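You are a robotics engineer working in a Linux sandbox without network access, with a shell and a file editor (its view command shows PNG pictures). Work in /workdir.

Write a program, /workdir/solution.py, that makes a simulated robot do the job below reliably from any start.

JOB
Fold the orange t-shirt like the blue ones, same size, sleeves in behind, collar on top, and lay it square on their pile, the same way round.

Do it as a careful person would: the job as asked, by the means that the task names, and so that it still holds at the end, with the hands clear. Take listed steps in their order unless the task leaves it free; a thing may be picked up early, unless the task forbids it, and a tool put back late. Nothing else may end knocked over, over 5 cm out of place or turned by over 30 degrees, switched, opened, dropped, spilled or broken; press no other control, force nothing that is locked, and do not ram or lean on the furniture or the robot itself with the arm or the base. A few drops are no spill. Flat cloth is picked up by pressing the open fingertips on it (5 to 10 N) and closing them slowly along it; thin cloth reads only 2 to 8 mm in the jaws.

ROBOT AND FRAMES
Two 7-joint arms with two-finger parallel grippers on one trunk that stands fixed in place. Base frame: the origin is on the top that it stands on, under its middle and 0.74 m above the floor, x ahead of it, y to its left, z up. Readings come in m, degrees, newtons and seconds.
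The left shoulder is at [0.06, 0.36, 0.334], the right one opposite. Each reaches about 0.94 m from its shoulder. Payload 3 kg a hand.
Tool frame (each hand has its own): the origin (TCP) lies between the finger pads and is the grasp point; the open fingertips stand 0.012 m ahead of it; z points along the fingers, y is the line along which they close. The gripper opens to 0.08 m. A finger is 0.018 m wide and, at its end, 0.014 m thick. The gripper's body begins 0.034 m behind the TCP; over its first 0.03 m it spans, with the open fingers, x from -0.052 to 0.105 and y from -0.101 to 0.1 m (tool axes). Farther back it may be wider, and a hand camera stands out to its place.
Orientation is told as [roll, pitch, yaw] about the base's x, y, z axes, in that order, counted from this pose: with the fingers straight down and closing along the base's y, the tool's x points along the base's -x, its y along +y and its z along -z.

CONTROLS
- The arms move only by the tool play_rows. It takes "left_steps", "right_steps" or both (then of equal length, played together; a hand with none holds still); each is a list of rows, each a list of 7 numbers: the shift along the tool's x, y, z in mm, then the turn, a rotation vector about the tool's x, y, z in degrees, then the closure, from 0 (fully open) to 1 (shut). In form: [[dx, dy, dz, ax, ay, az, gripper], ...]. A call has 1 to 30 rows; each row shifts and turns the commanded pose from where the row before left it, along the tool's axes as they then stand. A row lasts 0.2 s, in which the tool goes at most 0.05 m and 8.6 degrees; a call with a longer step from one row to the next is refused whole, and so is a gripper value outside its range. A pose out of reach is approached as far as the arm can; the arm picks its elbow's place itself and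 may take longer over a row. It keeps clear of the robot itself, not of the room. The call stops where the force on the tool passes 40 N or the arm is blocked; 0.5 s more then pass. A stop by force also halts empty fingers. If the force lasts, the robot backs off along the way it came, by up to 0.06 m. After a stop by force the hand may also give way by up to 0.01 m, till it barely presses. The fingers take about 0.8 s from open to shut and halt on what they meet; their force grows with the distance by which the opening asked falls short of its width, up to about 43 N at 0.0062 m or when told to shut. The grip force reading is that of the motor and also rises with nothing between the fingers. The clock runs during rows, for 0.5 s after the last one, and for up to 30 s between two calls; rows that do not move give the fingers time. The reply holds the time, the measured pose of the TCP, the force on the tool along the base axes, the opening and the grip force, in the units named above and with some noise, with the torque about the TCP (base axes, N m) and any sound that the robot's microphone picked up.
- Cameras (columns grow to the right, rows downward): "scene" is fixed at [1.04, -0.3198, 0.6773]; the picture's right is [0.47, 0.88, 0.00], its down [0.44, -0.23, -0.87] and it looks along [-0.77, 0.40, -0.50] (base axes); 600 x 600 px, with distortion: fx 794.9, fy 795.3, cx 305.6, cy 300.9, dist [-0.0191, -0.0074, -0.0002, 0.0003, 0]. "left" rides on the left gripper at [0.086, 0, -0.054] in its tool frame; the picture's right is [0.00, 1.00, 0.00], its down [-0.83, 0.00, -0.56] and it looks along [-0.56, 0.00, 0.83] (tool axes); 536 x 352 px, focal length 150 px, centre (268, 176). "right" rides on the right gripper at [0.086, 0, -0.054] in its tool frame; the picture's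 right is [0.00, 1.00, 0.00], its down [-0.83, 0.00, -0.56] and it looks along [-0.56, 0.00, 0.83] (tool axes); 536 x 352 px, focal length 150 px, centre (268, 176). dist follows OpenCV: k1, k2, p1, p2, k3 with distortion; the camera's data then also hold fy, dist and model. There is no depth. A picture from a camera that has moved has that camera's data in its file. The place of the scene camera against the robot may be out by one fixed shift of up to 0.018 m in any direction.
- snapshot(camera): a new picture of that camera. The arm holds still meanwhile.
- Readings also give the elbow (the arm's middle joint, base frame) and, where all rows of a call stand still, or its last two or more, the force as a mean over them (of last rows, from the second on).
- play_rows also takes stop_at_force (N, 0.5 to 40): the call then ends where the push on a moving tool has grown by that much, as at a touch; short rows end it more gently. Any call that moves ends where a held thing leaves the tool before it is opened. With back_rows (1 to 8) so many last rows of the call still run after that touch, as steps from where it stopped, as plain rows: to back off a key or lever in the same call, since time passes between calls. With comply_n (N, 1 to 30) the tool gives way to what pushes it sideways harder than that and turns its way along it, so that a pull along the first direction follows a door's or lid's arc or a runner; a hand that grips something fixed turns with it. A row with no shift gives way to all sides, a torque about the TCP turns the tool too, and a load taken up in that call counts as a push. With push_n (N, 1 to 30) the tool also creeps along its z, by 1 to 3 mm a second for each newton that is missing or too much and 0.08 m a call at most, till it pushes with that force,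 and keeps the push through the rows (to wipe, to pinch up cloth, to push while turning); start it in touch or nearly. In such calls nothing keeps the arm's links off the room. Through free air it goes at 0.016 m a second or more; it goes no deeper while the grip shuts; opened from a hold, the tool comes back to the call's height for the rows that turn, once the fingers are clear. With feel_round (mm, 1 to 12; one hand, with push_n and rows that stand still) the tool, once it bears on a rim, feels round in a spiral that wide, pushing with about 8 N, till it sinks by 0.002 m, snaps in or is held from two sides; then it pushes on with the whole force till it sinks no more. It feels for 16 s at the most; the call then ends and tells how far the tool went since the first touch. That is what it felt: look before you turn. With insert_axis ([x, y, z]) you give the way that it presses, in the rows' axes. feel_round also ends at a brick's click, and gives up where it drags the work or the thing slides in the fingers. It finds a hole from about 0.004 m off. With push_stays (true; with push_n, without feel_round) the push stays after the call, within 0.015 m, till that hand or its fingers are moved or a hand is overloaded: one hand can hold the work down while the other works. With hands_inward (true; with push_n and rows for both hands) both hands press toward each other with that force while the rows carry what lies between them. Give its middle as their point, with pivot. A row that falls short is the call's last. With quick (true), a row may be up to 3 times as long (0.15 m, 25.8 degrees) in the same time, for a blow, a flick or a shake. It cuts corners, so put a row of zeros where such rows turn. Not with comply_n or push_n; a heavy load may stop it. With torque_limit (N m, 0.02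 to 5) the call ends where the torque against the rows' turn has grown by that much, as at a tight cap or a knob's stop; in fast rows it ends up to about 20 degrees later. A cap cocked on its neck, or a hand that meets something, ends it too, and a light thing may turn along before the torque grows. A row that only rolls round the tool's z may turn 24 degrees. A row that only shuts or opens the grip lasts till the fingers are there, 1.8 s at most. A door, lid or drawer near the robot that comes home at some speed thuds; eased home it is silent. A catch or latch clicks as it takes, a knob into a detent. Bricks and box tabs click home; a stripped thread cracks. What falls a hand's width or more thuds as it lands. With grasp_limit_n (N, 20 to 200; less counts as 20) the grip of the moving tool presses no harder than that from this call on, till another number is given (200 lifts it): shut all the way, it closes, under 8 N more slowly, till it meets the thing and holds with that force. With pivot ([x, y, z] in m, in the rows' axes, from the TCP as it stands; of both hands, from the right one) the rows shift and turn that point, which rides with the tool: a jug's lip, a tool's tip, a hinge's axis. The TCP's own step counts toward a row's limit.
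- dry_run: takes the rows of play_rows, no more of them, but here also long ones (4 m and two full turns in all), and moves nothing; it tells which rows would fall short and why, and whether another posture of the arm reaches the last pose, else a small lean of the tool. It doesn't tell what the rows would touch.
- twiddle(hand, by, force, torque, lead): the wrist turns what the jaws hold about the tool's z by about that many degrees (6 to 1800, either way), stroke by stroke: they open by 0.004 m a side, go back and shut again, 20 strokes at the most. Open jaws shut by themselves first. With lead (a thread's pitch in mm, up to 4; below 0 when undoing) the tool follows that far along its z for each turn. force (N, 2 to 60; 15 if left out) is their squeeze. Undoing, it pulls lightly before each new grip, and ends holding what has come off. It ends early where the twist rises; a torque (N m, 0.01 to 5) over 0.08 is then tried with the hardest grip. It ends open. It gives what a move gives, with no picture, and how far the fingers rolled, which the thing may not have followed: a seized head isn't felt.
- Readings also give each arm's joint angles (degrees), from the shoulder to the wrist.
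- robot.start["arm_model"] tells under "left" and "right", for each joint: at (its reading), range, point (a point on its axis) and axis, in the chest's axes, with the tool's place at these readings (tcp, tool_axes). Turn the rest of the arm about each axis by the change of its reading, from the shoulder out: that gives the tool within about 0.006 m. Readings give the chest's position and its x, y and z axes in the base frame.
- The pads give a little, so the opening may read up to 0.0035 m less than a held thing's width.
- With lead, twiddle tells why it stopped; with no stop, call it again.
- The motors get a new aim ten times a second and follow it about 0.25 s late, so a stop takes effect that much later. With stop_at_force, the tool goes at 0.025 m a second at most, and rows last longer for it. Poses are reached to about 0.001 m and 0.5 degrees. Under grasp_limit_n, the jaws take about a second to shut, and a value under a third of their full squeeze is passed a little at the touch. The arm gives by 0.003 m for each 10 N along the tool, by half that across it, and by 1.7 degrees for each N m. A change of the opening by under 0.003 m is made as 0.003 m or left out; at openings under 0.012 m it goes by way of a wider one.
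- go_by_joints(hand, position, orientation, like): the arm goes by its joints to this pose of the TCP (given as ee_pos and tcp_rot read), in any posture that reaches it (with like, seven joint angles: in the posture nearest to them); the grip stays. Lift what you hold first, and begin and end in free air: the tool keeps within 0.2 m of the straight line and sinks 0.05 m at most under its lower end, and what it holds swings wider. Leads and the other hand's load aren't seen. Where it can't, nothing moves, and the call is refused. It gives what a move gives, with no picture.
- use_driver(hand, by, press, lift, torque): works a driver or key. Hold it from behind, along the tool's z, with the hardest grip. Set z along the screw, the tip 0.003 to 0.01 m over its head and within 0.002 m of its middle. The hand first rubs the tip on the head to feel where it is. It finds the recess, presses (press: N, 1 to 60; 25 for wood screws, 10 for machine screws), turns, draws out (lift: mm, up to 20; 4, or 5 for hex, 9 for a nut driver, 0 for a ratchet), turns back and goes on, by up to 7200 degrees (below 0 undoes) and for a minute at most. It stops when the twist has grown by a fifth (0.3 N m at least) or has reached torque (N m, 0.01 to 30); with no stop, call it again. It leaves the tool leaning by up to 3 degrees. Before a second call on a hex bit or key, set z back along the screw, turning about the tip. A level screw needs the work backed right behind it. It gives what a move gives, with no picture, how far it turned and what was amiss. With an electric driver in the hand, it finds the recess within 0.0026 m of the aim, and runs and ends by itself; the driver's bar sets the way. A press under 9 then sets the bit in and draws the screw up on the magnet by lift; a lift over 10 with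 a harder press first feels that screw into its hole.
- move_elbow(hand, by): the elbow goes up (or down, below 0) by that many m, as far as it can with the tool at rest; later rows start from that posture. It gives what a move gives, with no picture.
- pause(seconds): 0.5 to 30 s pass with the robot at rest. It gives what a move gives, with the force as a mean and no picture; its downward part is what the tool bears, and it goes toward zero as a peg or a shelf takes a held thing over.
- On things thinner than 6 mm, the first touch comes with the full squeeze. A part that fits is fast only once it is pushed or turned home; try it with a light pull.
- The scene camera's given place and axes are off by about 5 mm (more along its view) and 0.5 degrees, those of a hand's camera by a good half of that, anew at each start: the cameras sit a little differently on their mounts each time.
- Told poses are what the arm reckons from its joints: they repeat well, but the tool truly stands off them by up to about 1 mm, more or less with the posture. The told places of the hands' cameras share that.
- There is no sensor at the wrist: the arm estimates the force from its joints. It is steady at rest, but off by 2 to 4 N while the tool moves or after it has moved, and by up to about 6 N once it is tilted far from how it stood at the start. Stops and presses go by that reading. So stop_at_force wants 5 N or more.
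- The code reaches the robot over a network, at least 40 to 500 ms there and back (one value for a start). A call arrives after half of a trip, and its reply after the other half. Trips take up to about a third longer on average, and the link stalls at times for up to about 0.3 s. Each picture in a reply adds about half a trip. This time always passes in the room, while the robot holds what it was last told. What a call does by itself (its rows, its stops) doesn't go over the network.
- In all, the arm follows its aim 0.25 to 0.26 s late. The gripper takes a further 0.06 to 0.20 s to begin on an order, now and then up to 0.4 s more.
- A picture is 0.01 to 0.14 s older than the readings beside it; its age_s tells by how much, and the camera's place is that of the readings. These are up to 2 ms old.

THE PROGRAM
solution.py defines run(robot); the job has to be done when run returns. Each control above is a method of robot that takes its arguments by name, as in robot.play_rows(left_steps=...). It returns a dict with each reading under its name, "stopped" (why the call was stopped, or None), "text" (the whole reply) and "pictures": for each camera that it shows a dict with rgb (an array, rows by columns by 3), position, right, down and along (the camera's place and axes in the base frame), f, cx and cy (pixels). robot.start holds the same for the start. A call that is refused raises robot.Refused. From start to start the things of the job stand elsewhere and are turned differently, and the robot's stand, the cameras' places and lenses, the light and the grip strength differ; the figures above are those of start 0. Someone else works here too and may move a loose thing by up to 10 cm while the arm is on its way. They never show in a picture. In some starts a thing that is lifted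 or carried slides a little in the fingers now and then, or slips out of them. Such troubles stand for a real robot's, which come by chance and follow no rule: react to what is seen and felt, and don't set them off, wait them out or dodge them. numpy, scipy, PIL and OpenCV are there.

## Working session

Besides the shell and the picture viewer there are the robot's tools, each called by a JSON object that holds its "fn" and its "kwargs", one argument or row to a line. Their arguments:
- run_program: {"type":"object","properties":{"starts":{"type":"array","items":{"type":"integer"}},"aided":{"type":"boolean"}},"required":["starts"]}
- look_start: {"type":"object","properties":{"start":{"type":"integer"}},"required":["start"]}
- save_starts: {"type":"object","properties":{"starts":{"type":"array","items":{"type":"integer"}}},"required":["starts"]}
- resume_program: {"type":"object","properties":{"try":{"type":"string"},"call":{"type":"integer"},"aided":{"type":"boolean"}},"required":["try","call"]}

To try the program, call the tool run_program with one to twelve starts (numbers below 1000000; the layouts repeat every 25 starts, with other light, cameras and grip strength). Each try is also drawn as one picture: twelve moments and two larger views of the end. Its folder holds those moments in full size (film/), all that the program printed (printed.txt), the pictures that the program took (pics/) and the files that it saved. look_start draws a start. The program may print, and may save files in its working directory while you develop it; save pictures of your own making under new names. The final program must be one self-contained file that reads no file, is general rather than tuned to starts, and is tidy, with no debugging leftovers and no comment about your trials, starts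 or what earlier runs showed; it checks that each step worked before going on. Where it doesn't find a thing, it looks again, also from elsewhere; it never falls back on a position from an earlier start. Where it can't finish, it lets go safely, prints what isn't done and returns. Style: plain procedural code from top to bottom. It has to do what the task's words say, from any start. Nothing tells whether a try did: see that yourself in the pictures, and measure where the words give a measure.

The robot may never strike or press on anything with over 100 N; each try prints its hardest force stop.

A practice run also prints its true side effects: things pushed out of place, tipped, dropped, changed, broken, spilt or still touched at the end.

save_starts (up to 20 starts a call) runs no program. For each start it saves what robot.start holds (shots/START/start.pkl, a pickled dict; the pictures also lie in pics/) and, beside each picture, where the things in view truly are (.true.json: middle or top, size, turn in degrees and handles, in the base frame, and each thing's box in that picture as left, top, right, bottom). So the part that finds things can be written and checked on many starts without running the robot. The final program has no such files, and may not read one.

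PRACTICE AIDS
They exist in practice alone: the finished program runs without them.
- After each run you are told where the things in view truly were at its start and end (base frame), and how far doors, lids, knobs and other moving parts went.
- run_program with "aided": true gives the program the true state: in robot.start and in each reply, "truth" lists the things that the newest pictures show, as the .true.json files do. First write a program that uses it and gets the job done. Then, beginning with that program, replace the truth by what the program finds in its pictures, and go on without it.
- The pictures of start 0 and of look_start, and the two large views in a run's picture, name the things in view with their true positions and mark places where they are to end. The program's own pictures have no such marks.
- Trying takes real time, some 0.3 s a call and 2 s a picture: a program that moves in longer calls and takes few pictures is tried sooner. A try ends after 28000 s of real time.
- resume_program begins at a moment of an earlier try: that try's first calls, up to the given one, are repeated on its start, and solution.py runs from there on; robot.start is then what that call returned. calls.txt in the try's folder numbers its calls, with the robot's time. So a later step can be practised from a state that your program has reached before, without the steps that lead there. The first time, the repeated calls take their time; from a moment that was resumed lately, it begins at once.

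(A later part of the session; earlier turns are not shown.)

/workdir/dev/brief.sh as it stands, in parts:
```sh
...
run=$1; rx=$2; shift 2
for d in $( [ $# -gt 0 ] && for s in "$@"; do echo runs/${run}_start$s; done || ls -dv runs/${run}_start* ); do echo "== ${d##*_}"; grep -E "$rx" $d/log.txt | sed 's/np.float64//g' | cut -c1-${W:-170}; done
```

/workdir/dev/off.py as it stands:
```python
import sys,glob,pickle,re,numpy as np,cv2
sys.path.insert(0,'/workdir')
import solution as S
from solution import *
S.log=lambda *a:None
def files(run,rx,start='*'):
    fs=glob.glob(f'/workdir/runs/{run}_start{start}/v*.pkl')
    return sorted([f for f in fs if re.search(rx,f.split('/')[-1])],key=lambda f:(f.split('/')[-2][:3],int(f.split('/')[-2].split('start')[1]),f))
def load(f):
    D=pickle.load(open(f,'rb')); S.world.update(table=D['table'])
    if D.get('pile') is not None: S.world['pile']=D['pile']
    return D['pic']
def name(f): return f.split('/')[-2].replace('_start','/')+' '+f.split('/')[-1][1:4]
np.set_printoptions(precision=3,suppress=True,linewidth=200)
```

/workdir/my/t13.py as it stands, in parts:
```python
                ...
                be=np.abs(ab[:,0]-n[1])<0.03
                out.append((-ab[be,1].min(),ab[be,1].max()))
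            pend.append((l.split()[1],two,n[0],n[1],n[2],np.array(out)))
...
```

```bash
cd /workdir; sed -i 's/out.append((-ab\[be,1\].min(),ab\[be,1\].max()))/out.append((-ab[be,1].min(),ab[be,1].max()) if be.any() else (np.nan,np.nan))/' my/t13.py; python3 my/t13.py > my/t13.txt; awk '$7>0.15' my/t13.txt | sort -k3,3 -s | cut -c1-170; python3 - <<'E'
import numpy as np
R=np.load('/workdir/my/t13.npy'); R=R[np.isfinite(R).all(1)]
for sl in (0,1):
  for two in (0,1):
    r=R[(R[:,0]==sl)&(R[:,1]==two)&(R[:,2]<=0.012)]
    if len(r)<3: continue
    w=r[:,-2:].sum(1); o=r[:,4:12].reshape(-1,4,2)
    print('sleeve' if sl else 'hem','two' if two else 'one',len(r),'final %.3f sd %.4f'%(w.mean(),w.std()))
    for i in range(4): print('   ',' '.join('%.4f±%.4f'%((w-o[:,i,0]-o[:,j,1]).mean(),(w-o[:,i,0]-o[:,j,1]).std()) for j in range(4)))
E
```

```text
056_start25 r 0 more 0.047 a 0.288 b 0.041 [nan nan nan nan] [nan nan nan nan] final [nan nan] nan
056_start25 r 0 more 0.002 a 0.288 b -0.007 [nan nan nan nan] [nan nan nan nan] final [nan nan] nan
056_start29 r 0 more 0.010 a 0.260 b -0.015 [-0.29  -0.308 -0.324 -0.338] [0.398 0.396 0.392 0.39 ] final [nan nan] nan
056_start32 r 0 more 0.015 a 0.269 b -0.009 [-0.277 -0.293 -0.309 -0.325] [0.381 0.377 0.375 0.371] final [nan nan] nan
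056_start32 r 0 more 0.007 a 0.269 b -0.024 [-0.287 -0.303 -0.317 -0.333] [0.381 0.377 0.375 0.371] final [nan nan] nan
056_start33 r 0 more 0.017 a 0.266 b -0.031 [nan nan nan nan] [nan nan nan nan] final [nan nan] nan
056_start33 r 0 more 0.011 a 0.266 b -0.048 [nan nan nan nan] [nan nan nan nan] final [nan nan] nan
056_start36 r 0 more -0.017 a 0.272 b -0.009 [nan nan nan nan] [nan nan nan nan] final [nan nan] nan
056_start43 r 0 more -0.001 a 0.288 b 0.007 [nan nan nan nan] [nan nan nan nan] final [nan nan] nan
056_start46 r 0 more -0.006 a 0.321 b 0.023 [nan nan nan nan] [nan nan nan nan] final [nan nan] nan
056_start47 r 0 more -0.008 a 0.313 b -0.006 [nan nan nan nan] [nan nan nan nan] final [nan nan] nan
057_start52 r 0 more 0.016 a 0.253 b -0.012 [-0.278 -0.292 -0.306 -0.32 ] [0.428 0.426 0.422 0.42 ] final [nan nan] nan
057_start55 r 0 more -0.007 a 0.250 b -0.008 [-0.279 -0.293 -0.305 -0.319] [0.435 0.433 0.429 0.427] final [nan nan] nan
057_start56 r 0 more -0.008 a 0.257 b -0.013 [-0.3   -0.312 -0.326 -0.337] [0.397 0.393 0.391 0.387] final [nan nan] nan
057_start59 r 0 more 0.003 a 0.256 b -0.021 [-0.307 -0.321 -0.335 -0.349] [0.397 0.395 0.391 0.389] final [nan nan] nan
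057_start60 r 0 more -0.002 a 0.269 b -0.021 [-0.349    nan    nan    nan] [0.351   nan   nan   nan] final [nan nan] nan
057_start62 r 0 more -0.011 a 0.284 b -0.009 [-0.315 -0.329 -0.341    nan] [0.355 0.353 0.349   nan] final [nan nan] nan
057_start64 r 0 more -0.001 a 0.276 b -0.022 [-0.294 -0.308 -0.322    nan] [0.37  0.366 0.364   nan] final [nan nan] nan
057_start66 r 0 more 0.007 a 0.248 b 0.004 [-0.263 -0.274 -0.286 -0.298] [0.418 0.414 0.412 0.408] final [nan nan] nan
057_start69 r 0 more 0.004 a 0.278 b -0.024 [-0.313 -0.325    nan    nan] [0.365 0.361   nan   nan] final [nan nan] nan
057_start70 r 0 more -0.009 a 0.283 b -0.037 [nan nan nan nan] [nan nan nan nan] final [nan nan] nan
063_start68 r 0 more -0.005 a 0.318 b 0.014 [0.104 0.094 0.084 0.075] [0.106 0.098 0.089 0.081] final [0.089 0.097] 0.186
063_start71 r 0 more -0.011 a 0.306 b 0.025 [0.088 0.079 0.069 0.06 ] [0.107 0.1   0.093 0.086] final [0.08 0.1 ] 0.181
063_start71 r 0 more -0.013 a 0.310 b 0.024 [0.085 0.075 0.067 0.058] [0.107 0.1   0.094 0.087] final [0.077 0.103] 0.180
063_start72 r 0 more 0.008 a 0.294 b 0.047 [0.086 0.075 0.064 0.052] [0.125 0.118 0.112 0.105] final [0.079 0.12 ] 0.200
063_start50 l 1 more -0.015 a 0.247 b 0.028 [0.096 0.086 0.075 0.065] [0.1   0.091 0.084 0.077] final [0.083 0.097] 0.181
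063_start51 l 1 more 0.020 a 0.304 b 0.058 [0.089 0.079 0.069 0.06 ] [0.118 0.114 0.109 0.104] final [0.075 0.101] 0.176
063_start57 l 1 more -0.019 a 0.291 b 0.000 [0.072 0.066 0.061 0.054] [0.11  0.102 0.093 0.083] final [0.052 0.123] 0.175
063_start58 l 1 more 0.000 a 0.296 b -0.016 [0.116 0.109 0.101 0.092] [0.108 0.097 0.087 0.077] final [0.097 0.09 ] 0.187
063_start61 l 1 more -0.010 a 0.301 b 0.048 [0.074 0.065 0.055 0.047] [0.11  0.105 0.098 0.086] final [0.07 0.1 ] 0.170
063_start67 l 1 more -0.014 a 0.304 b -0.010 [0.075 0.069 0.065 0.059] [0.107 0.098 0.089 0.079] final [0.085 0.087] 0.172
063_start74 l 1 more 0.005 a 0.305 b 0.044 [0.076 0.068 0.059 0.051] [0.117 0.111 0.106 0.1  ] final [0.078 0.104] 0.181
hem one 4 final 0.155 sd 0.0035
    -0.0017±0.0052 0.0031±0.0044 0.0074±0.0040 0.0119±0.0036
    0.0072±0.0058 0.0119±0.0049 0.0162±0.0043 0.0207±0.0039
    0.0160±0.0057 0.0208±0.0048 0.0251±0.0042 0.0296±0.0037
    0.0249±0.0056 0.0297±0.0046 0.0340±0.0039 0.0385±0.0034
hem two 6 final 0.151 sd 0.0052
    0.0013±0.0058 0.0060±0.0061 0.0105±0.0062 0.0152±0.0062
    0.0094±0.0055 0.0141±0.0058 0.0185±0.0058 0.0232±0.0058
    0.0176±0.0052 0.0223±0.0055 0.0268±0.0054 0.0315±0.0053
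    0.0255±0.0051 0.0302±0.0052 0.0347±0.0050 0.0394±0.0049
sleeve one 4 final 0.187 sd 0.0079
    -0.0154±0.0050 -0.0080±0.0044 -0.0014±0.0032 0.0060±0.0027
    -0.0054±0.0053 0.0021±0.0047 0.0087±0.0036 0.0161±0.0030
    0.0044±0.0055 0.0119±0.0049 0.0185±0.0039 0.0259±0.0035
    0.0140±0.0062 0.0215±0.0057 0.0281±0.0047 0.0355±0.0043
sleeve two 6 final 0.178 sd 0.0060
    -0.0158±0.0095 -0.0078±0.0088 0.0002±0.0085 0.0091±0.0086
    -0.0082±0.0095 -0.0003±0.0086 0.0078±0.0080 0.0167±0.0080
    -0.0002±0.0094 0.0078±0.0084 0.0158±0.0075 0.0247±0.0074
    0.0078±0.0096 0.0158±0.0086 0.0238±0.0075 0.0327±0.0072
```

```bash
cd /workdir; cat dev/rs.py; for s in 50 51 71; do awk '/^STEP/{exit} /^(photo.*(spread|shake)|rough|lane|shake|ABORT|MISS)/' runs/063_start$s/log.txt | cut -c1-100 | tr '\n' ';'; echo; done
```

```text
import sys,os; sys.path.insert(0,'/workdir/dev')
from off import *
from viz import frame as vframe, tile
# rs.py RUN N starts... : the first N spread pictures after the last restart, with the chosen pairs
run,N=sys.argv[1],int(sys.argv[2]); res=float(os.environ.get('RES',0.003)); u0,u1,v0,v1=-0.05,0.7,-0.5,0.16; ims=[]; SK=int(os.environ.get('SKIP',0))
for s in sys.argv[3:]:
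    d=f'/workdir/runs/{run}_start{s}'; L=open(d+'/log.txt').read().split('\n')
    R=[i for i,l in enumerate(L) if l.startswith('RESULT')]; i0=R[0] if len(R)>1 and not os.environ.get('ALL') else 0
    row=[]; cur=None
    px=lambda xy:tuple(int(x) for x in np.round([(np.array(xy)@unit(45)-u0)/res,(v1-np.array(xy)@unit(135))/res]))
    for l in L[i0:]:
        m=re.match(r'photo (\d+) right (spread|shake)',l)
        if m:
            f=glob.glob(d+'/v%03d_*'%int(m.group(1)))[0]
            cur=np.ascontiguousarray(vframe(load(f),(u0+u1)/2*unit(45),135,v0,v1,(u1-u0)/2,res,0.008,0)); cv2.putText(cur,s+' '+m.group(1),(4,14),0,0.45,(255,255,255),1); row.append(cur)
        elif l.startswith('spots') and cur is not None:
            n=[float(x) for x in re.findall(r'-?\d+\.\d+',l)[:4]]; ok=not l.endswith('None')
            cv2.line(cur,px(n[:2]),px(n[2:]),(255,255,255) if ok else (0,0,0),1)
            if ok: cv2.putText(cur,l.split('] ')[2][0],px(n[2:]),0,0.5,(0,255,255),1)
    row=row[SK:SK+N]
    ims+=row+[np.zeros_like(row[0])]*(N-len(row))
cv2.imwrite('/workdir/my/a.png',tile(ims,N))
photo 5 right spread;ABORT;lane 0.165 tips 0.262;photo 10 right spread;lane 0.295 hem 0.258;photo 15 right spread;rough 0.02 0.301 0.397;lane 0.295 hem 0.284;photo 20 right spread;rough 0.016 0.315 0.39;
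photo 5 right spread;lane 0.155 tips 0.246;photo 10 right spread;lane 0.33 hem 0.256;photo 15 right spread;photo 16 right spread;lane 0.33 hem 0.379;photo 21 right spread;lane 0.33 hem 0.281;photo 26 right spread;rough 0.023 0.284 0.408;photo 27 right shake;shake {'r': [0.219, 0.259, 0.014, 130.32, 0.0, 0.0, 0.5]};ABORT;ABORT;ABORT;photo 28 right spread;ABORT;ABORT;photo 29 right spread;ABORT;ABORT;photo 30 right spread;ABORT;ABORT;photo 31 right spread;ABORT;photo 32 right spread;rough 0.019 0.291 0.396;
photo 5 right spread;lane 0.155 tips 0.263;photo 10 right spread;lane 0.295 hem 0.293;photo 15 right spread;rough 0.021 0.302 0.426;lane 0.295 hem 0.275;photo 20 right spread;rough 0.033 0.273 0.399;photo 21 right shake;ABORT;shake {'r': [0.153, 0.214, 0.015, 139.179, 7.568, -6.537, 0.5]};ABORT;photo 22 right spread;lane 0.295 hem 0.208;photo 27 right spread;rough 0.025 0.282 0.409;lane 0.295 hem 0.285;photo 32 right spread;rough 0.013 0.296 0.414;
```

```bash
cd /workdir; ALL=1 RES=0.0026 python3 dev/rs.py 063 6 50 51 71 72
```

```text
(no output)
```

View /workdir/my/a.png

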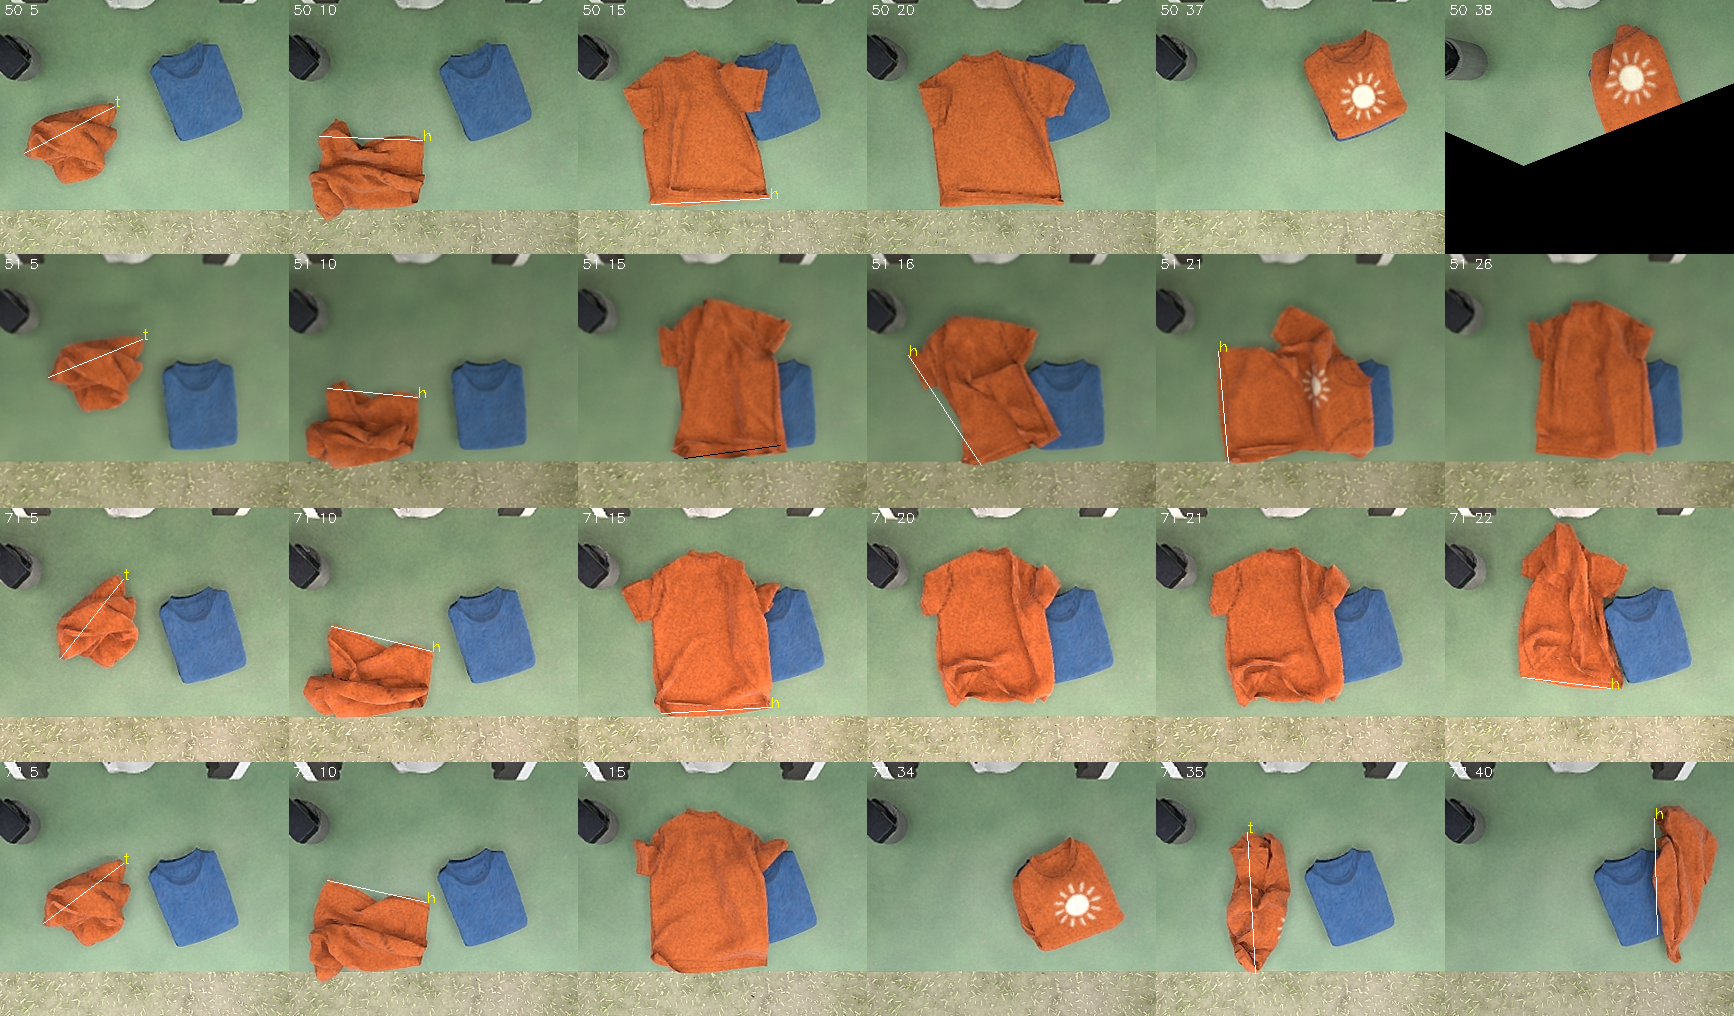

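```bash
cd /workdir; grep -A22 '^shake' runs/063_start50/log.txt | sed 's/np.float64//g' | cut -c1-520 | head -24; echo; grep -B4 -A9 '^shake' runs/063_start51/log.txt | sed 's/np.float64//g' | cut -c1-520 | head -16
```

```text
shake {'r': [0.288, 0.324, 0.056, 156.646, 0.0, 0.0, 0.5]}
move t 421.9 ('r', [0.2881, 0.3247, 0.0771], [157.0, 0.0, 0.0], [0.0, -0.4, -0.3], 0.0396) elb 0.17/0.15 j [-23, 21, 15, -97] [39, 60, 45, -62] ap 0.301 []
move t 423.1 ('r', [0.2885, 0.3252, 0.0635], [157.0, 0.0, 0.0], [-0.5, -1.3, 1.2], 0.0396) elb 0.17/0.15 j [-23, 21, 15, -97] [40, 62, 44, -62] ap 0.314 []
move t 423.9 ('r', [0.2884, 0.3249, 0.0613], [157.0, 0.0, 0.0], [-0.9, -0.9, 1.2], 0.0396) elb 0.17/0.15 j [-23, 21, 15, -97] [40, 62, 44, -62] ap 0.316 []
move t 424.7 ('r', [0.2884, 0.3251, 0.0586], [157.0, 0.0, 0.0], [-1.0, -0.9, 1.7], 0.0396) elb 0.17/0.15 j [-23, 21, 15, -97] [40, 62, 44, -62] ap 0.318 []
move t 425.5 ('r', [0.2888, 0.3249, 0.0576], [157.0, 0.0, 0.0], [-0.9, -1.3, 2.0], 0.0396) elb 0.17/0.15 j [-23, 21, 15, -97] [40, 62, 44, -62] ap 0.319 []
move t 426.3 ('r', [0.2885, 0.325, 0.0555], [157.0, 0.0, 0.0], [-1.2, -1.2, 2.5], 0.0396) elb 0.17/0.15 j [-23, 21, 15, -97] [40, 62, 43, -62] ap 0.321 []
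move t 431.9 ('r', [0.2885, 0.325, 0.0553], [157.0, 0.0, 0.0], [-1.6, -1.5, 4.2], 0.0026) elb 0.17/0.15 j [-23, 21, 15, -97] [40, 63, 43, -62] ap 0.321 []
move t 433.4 ('r', [0.2884, 0.3244, 0.2029], [157.0, 0.0, 0.0], [-1.0, -0.5, 0.8], 0.0026) elb 0.17/0.15 j [-23, 21, 15, -97] [36, 51, 51, -65] ap 0.182 []
move t 434.2 ('l', [0.7133, 0.4737, 0.3301], [-90.0, 0.0, 0.0], [0.0, -1.2, 0.2], 0.0797) elb 0.17/0.15 j [-23, 21, 15, -97] [36, 51, 51, -65] ap 0.182 []
move t 435.2 ('r', [0.288, 0.3241, 0.2637], [157.0, 0.0, 0.0], [-0.5, 1.1, -1.0], 0.0026) elb 0.17/0.15 j [-23, 21, 15, -97] [36, 47, 53, -67] ap 0.541 ['right hand out of reach, approached as far as the arm can: row 2 (row 2: the arm would meet the other arm; short by 0.006 m and 0.0 degrees)']
move t 436.0 ('r', [0.288, 0.3242, 0.2637], [157.0, 0.0, 0.0], [-0.6, 1.1, -0.8], 0.0026) elb 0.17/0.15 j [-23, 21, 15, -97] [36, 47, 53, -67] ap 0.541 ['right hand out of reach, approached as far as the arm can: row 1 (row 1: the arm would meet the other arm; short by 0.036 m and 0.0 degrees)']
ABORT
move t 437.2 ('r', [0.2881, 0.3243, 0.2647], [157.0, -0.0, -0.0], [-1.0, 1.2, -0.3], 0.0396) elb 0.17/0.15 j [-23, 21, 15, -97] [36, 47, 53, -67] ap 0.125 []
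move t 438.5 ('r', [0.2881, 0.3243, 0.2646], [135.0, -14.0, 14.0], [-1.0, 1.3, -0.3], 0.0466) elb 0.17/0.15 j [-23, 21, 15, -97] [36, 47, 53, -67] ap 0.187 ['right hand out of reach, approached as far as the arm can: row 1 (row 1: the arm would meet the other arm; short by 0.041 m and 5.0 degrees)']
ABORT
photo 38 right spread
move t 440.1 ('r', [0.2881, 0.3243, 0.2645], [135.0, -14.0, 14.0], [-1.0, 1.2, -0.3], 0.0797) elb 0.17/0.15 j [-23, 21, 15, -97] [36, 47, 53, -67] ap 0.195 ['right hand out of reach, approached as far as the arm can: row 1 (row 1: the arm would meet the other arm; short by 0.045 m and 5.0 degrees)']
ABORT
photo 39 right spread
move t 441.2 ('r', [0.2881, 0.3243, 0.2645], [135.0, -14.0, 14.0], [-0.9, 1.2, -0.4], 0.0797) elb 0.17/0.15 j [-23, 21, 15, -97] [36, 47, 53, -67] ap 0.190 ['right hand out of reach, approached as far as the arm can: row 1 (row 1: the arm would meet the other arm; short by 0.044 m and 5.0 degrees)']
ABORT
photo 40 right spread

move t 302.4 ('r', [0.683, -0.3996, 0.3296], [90.0, 0.0, 0.0], [-1.3, -2.0, -1.2], 0.0799) elb 0.19/0.15 j [-33, 22, 28, -94] [-11, 13, 8, -93] ap 0.724 []
move t 307.6 ('r', [0.2214, 0.2534, 0.1733], [130.0, 0.0, 0.0], [-0.5, -2.8, -1.7], 0.0399) elb 0.19/0.15 j [-33, 22, 28, -94] [40, 32, 39, -39] ap 0.243 ['right hand out of reach, approached as far as the arm can: row 19 (row 19: the arm would meet the other arm; short by 0.005 m and 0.0 degrees)']
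dry every row is in reach
move t 309.9 ('r', [0.2193, 0.2584, 0.1029], [130.0, 0.0, 0.0], [-0.4, -0.2, -1.1], 0.0399) elb 0.19/0.15 j [-33, 22, 28, -94] [55, 36, 22, -43] ap 0.302 []
shake {'r': [0.219, 0.259, 0.014, 130.32, 0.0, 0.0, 0.5]}
move t 311.3 ('r', [0.2192, 0.2591, 0.0313], [130.0, 0.0, 0.0], [-1.3, -0.6, 1.4], 0.0399) elb 0.19/0.15 j [-33, 22, 28, -94] [57, 44, 19, -40] ap 0.369 []
move t 312.4 ('r', [0.2189, 0.2584, 0.0213], [130.0, 0.0, 0.0], [-0.3, -0.1, 0.7], 0.0399) elb 0.19/0.15 j [-33, 22, 28, -94] [58, 45, 18, -40] ap 0.378 []
move t 313.2 ('r', [0.2191, 0.2583, 0.0194], [130.0, 0.0, 0.0], [-0.3, 0.2, 0.2], 0.0399) elb 0.19/0.15 j [-33, 22, 28, -94] [58, 45, 18, -40] ap 0.380 []
move t 314.0 ('r', [0.219, 0.2586, 0.0175], [130.0, 0.0, 0.0], [0.2, 0.4, 0.7], 0.0399) elb 0.19/0.15 j [-33, 22, 28, -94] [58, 46, 18, -40] ap 0.382 []
move t 314.8 ('r', [0.2191, 0.2587, 0.016], [130.0, 0.0, 0.0], [0.5, 0.1, 1.4], 0.0399) elb 0.19/0.15 j [-33, 22, 28, -94] [58, 46, 18, -40] ap 0.384 []
move t 315.6 ('r', [0.2192, 0.2592, 0.0152], [130.0, 0.0, 0.0], [0.0, -1.3, 4.5], 0.0399) elb 0.19/0.15 j [-33, 22, 28, -94] [58, 46, 18, -40] ap 0.385 []
move t 321.3 ('r', [0.219, 0.2597, 0.0153], [130.0, 0.0, 0.0], [1.3, 0.3, 5.3], 0.003) elb 0.19/0.15 j [-33, 22, 28, -94] [58, 46, 18, -40] ap 0.385 []
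move t 322.5 ('r', [0.2191, 0.2587, 0.1003], [130.0, 0.0, 0.0], [-0.7, -0.9, -0.2], 0.0026) elb 0.19/0.15 j [-33, 22, 28, -94] [54, 36, 22, -42] ap 0.218 ['right hand out of reach, approached as far as the arm can: row 3 (row 3: the arm would meet the other arm; short by 0.025 m and 0.0 degrees)']
move t 323.3 ('r', [0.2189, 0.2587, 0.1001], [130.0, 0.0, 0.0], [-0.6, -0.8, -0.3], 0.0026) elb 0.19/0.15 j [-33, 22, 28, -94] [54, 36, 22, -42] ap 0.218 ['right hand out of reach, approached as far as the arm can: row 1 (row 1: the arm would meet the other arm; short by 0.025 m and 0.0 degrees)']
--
photo 49 right shake
```

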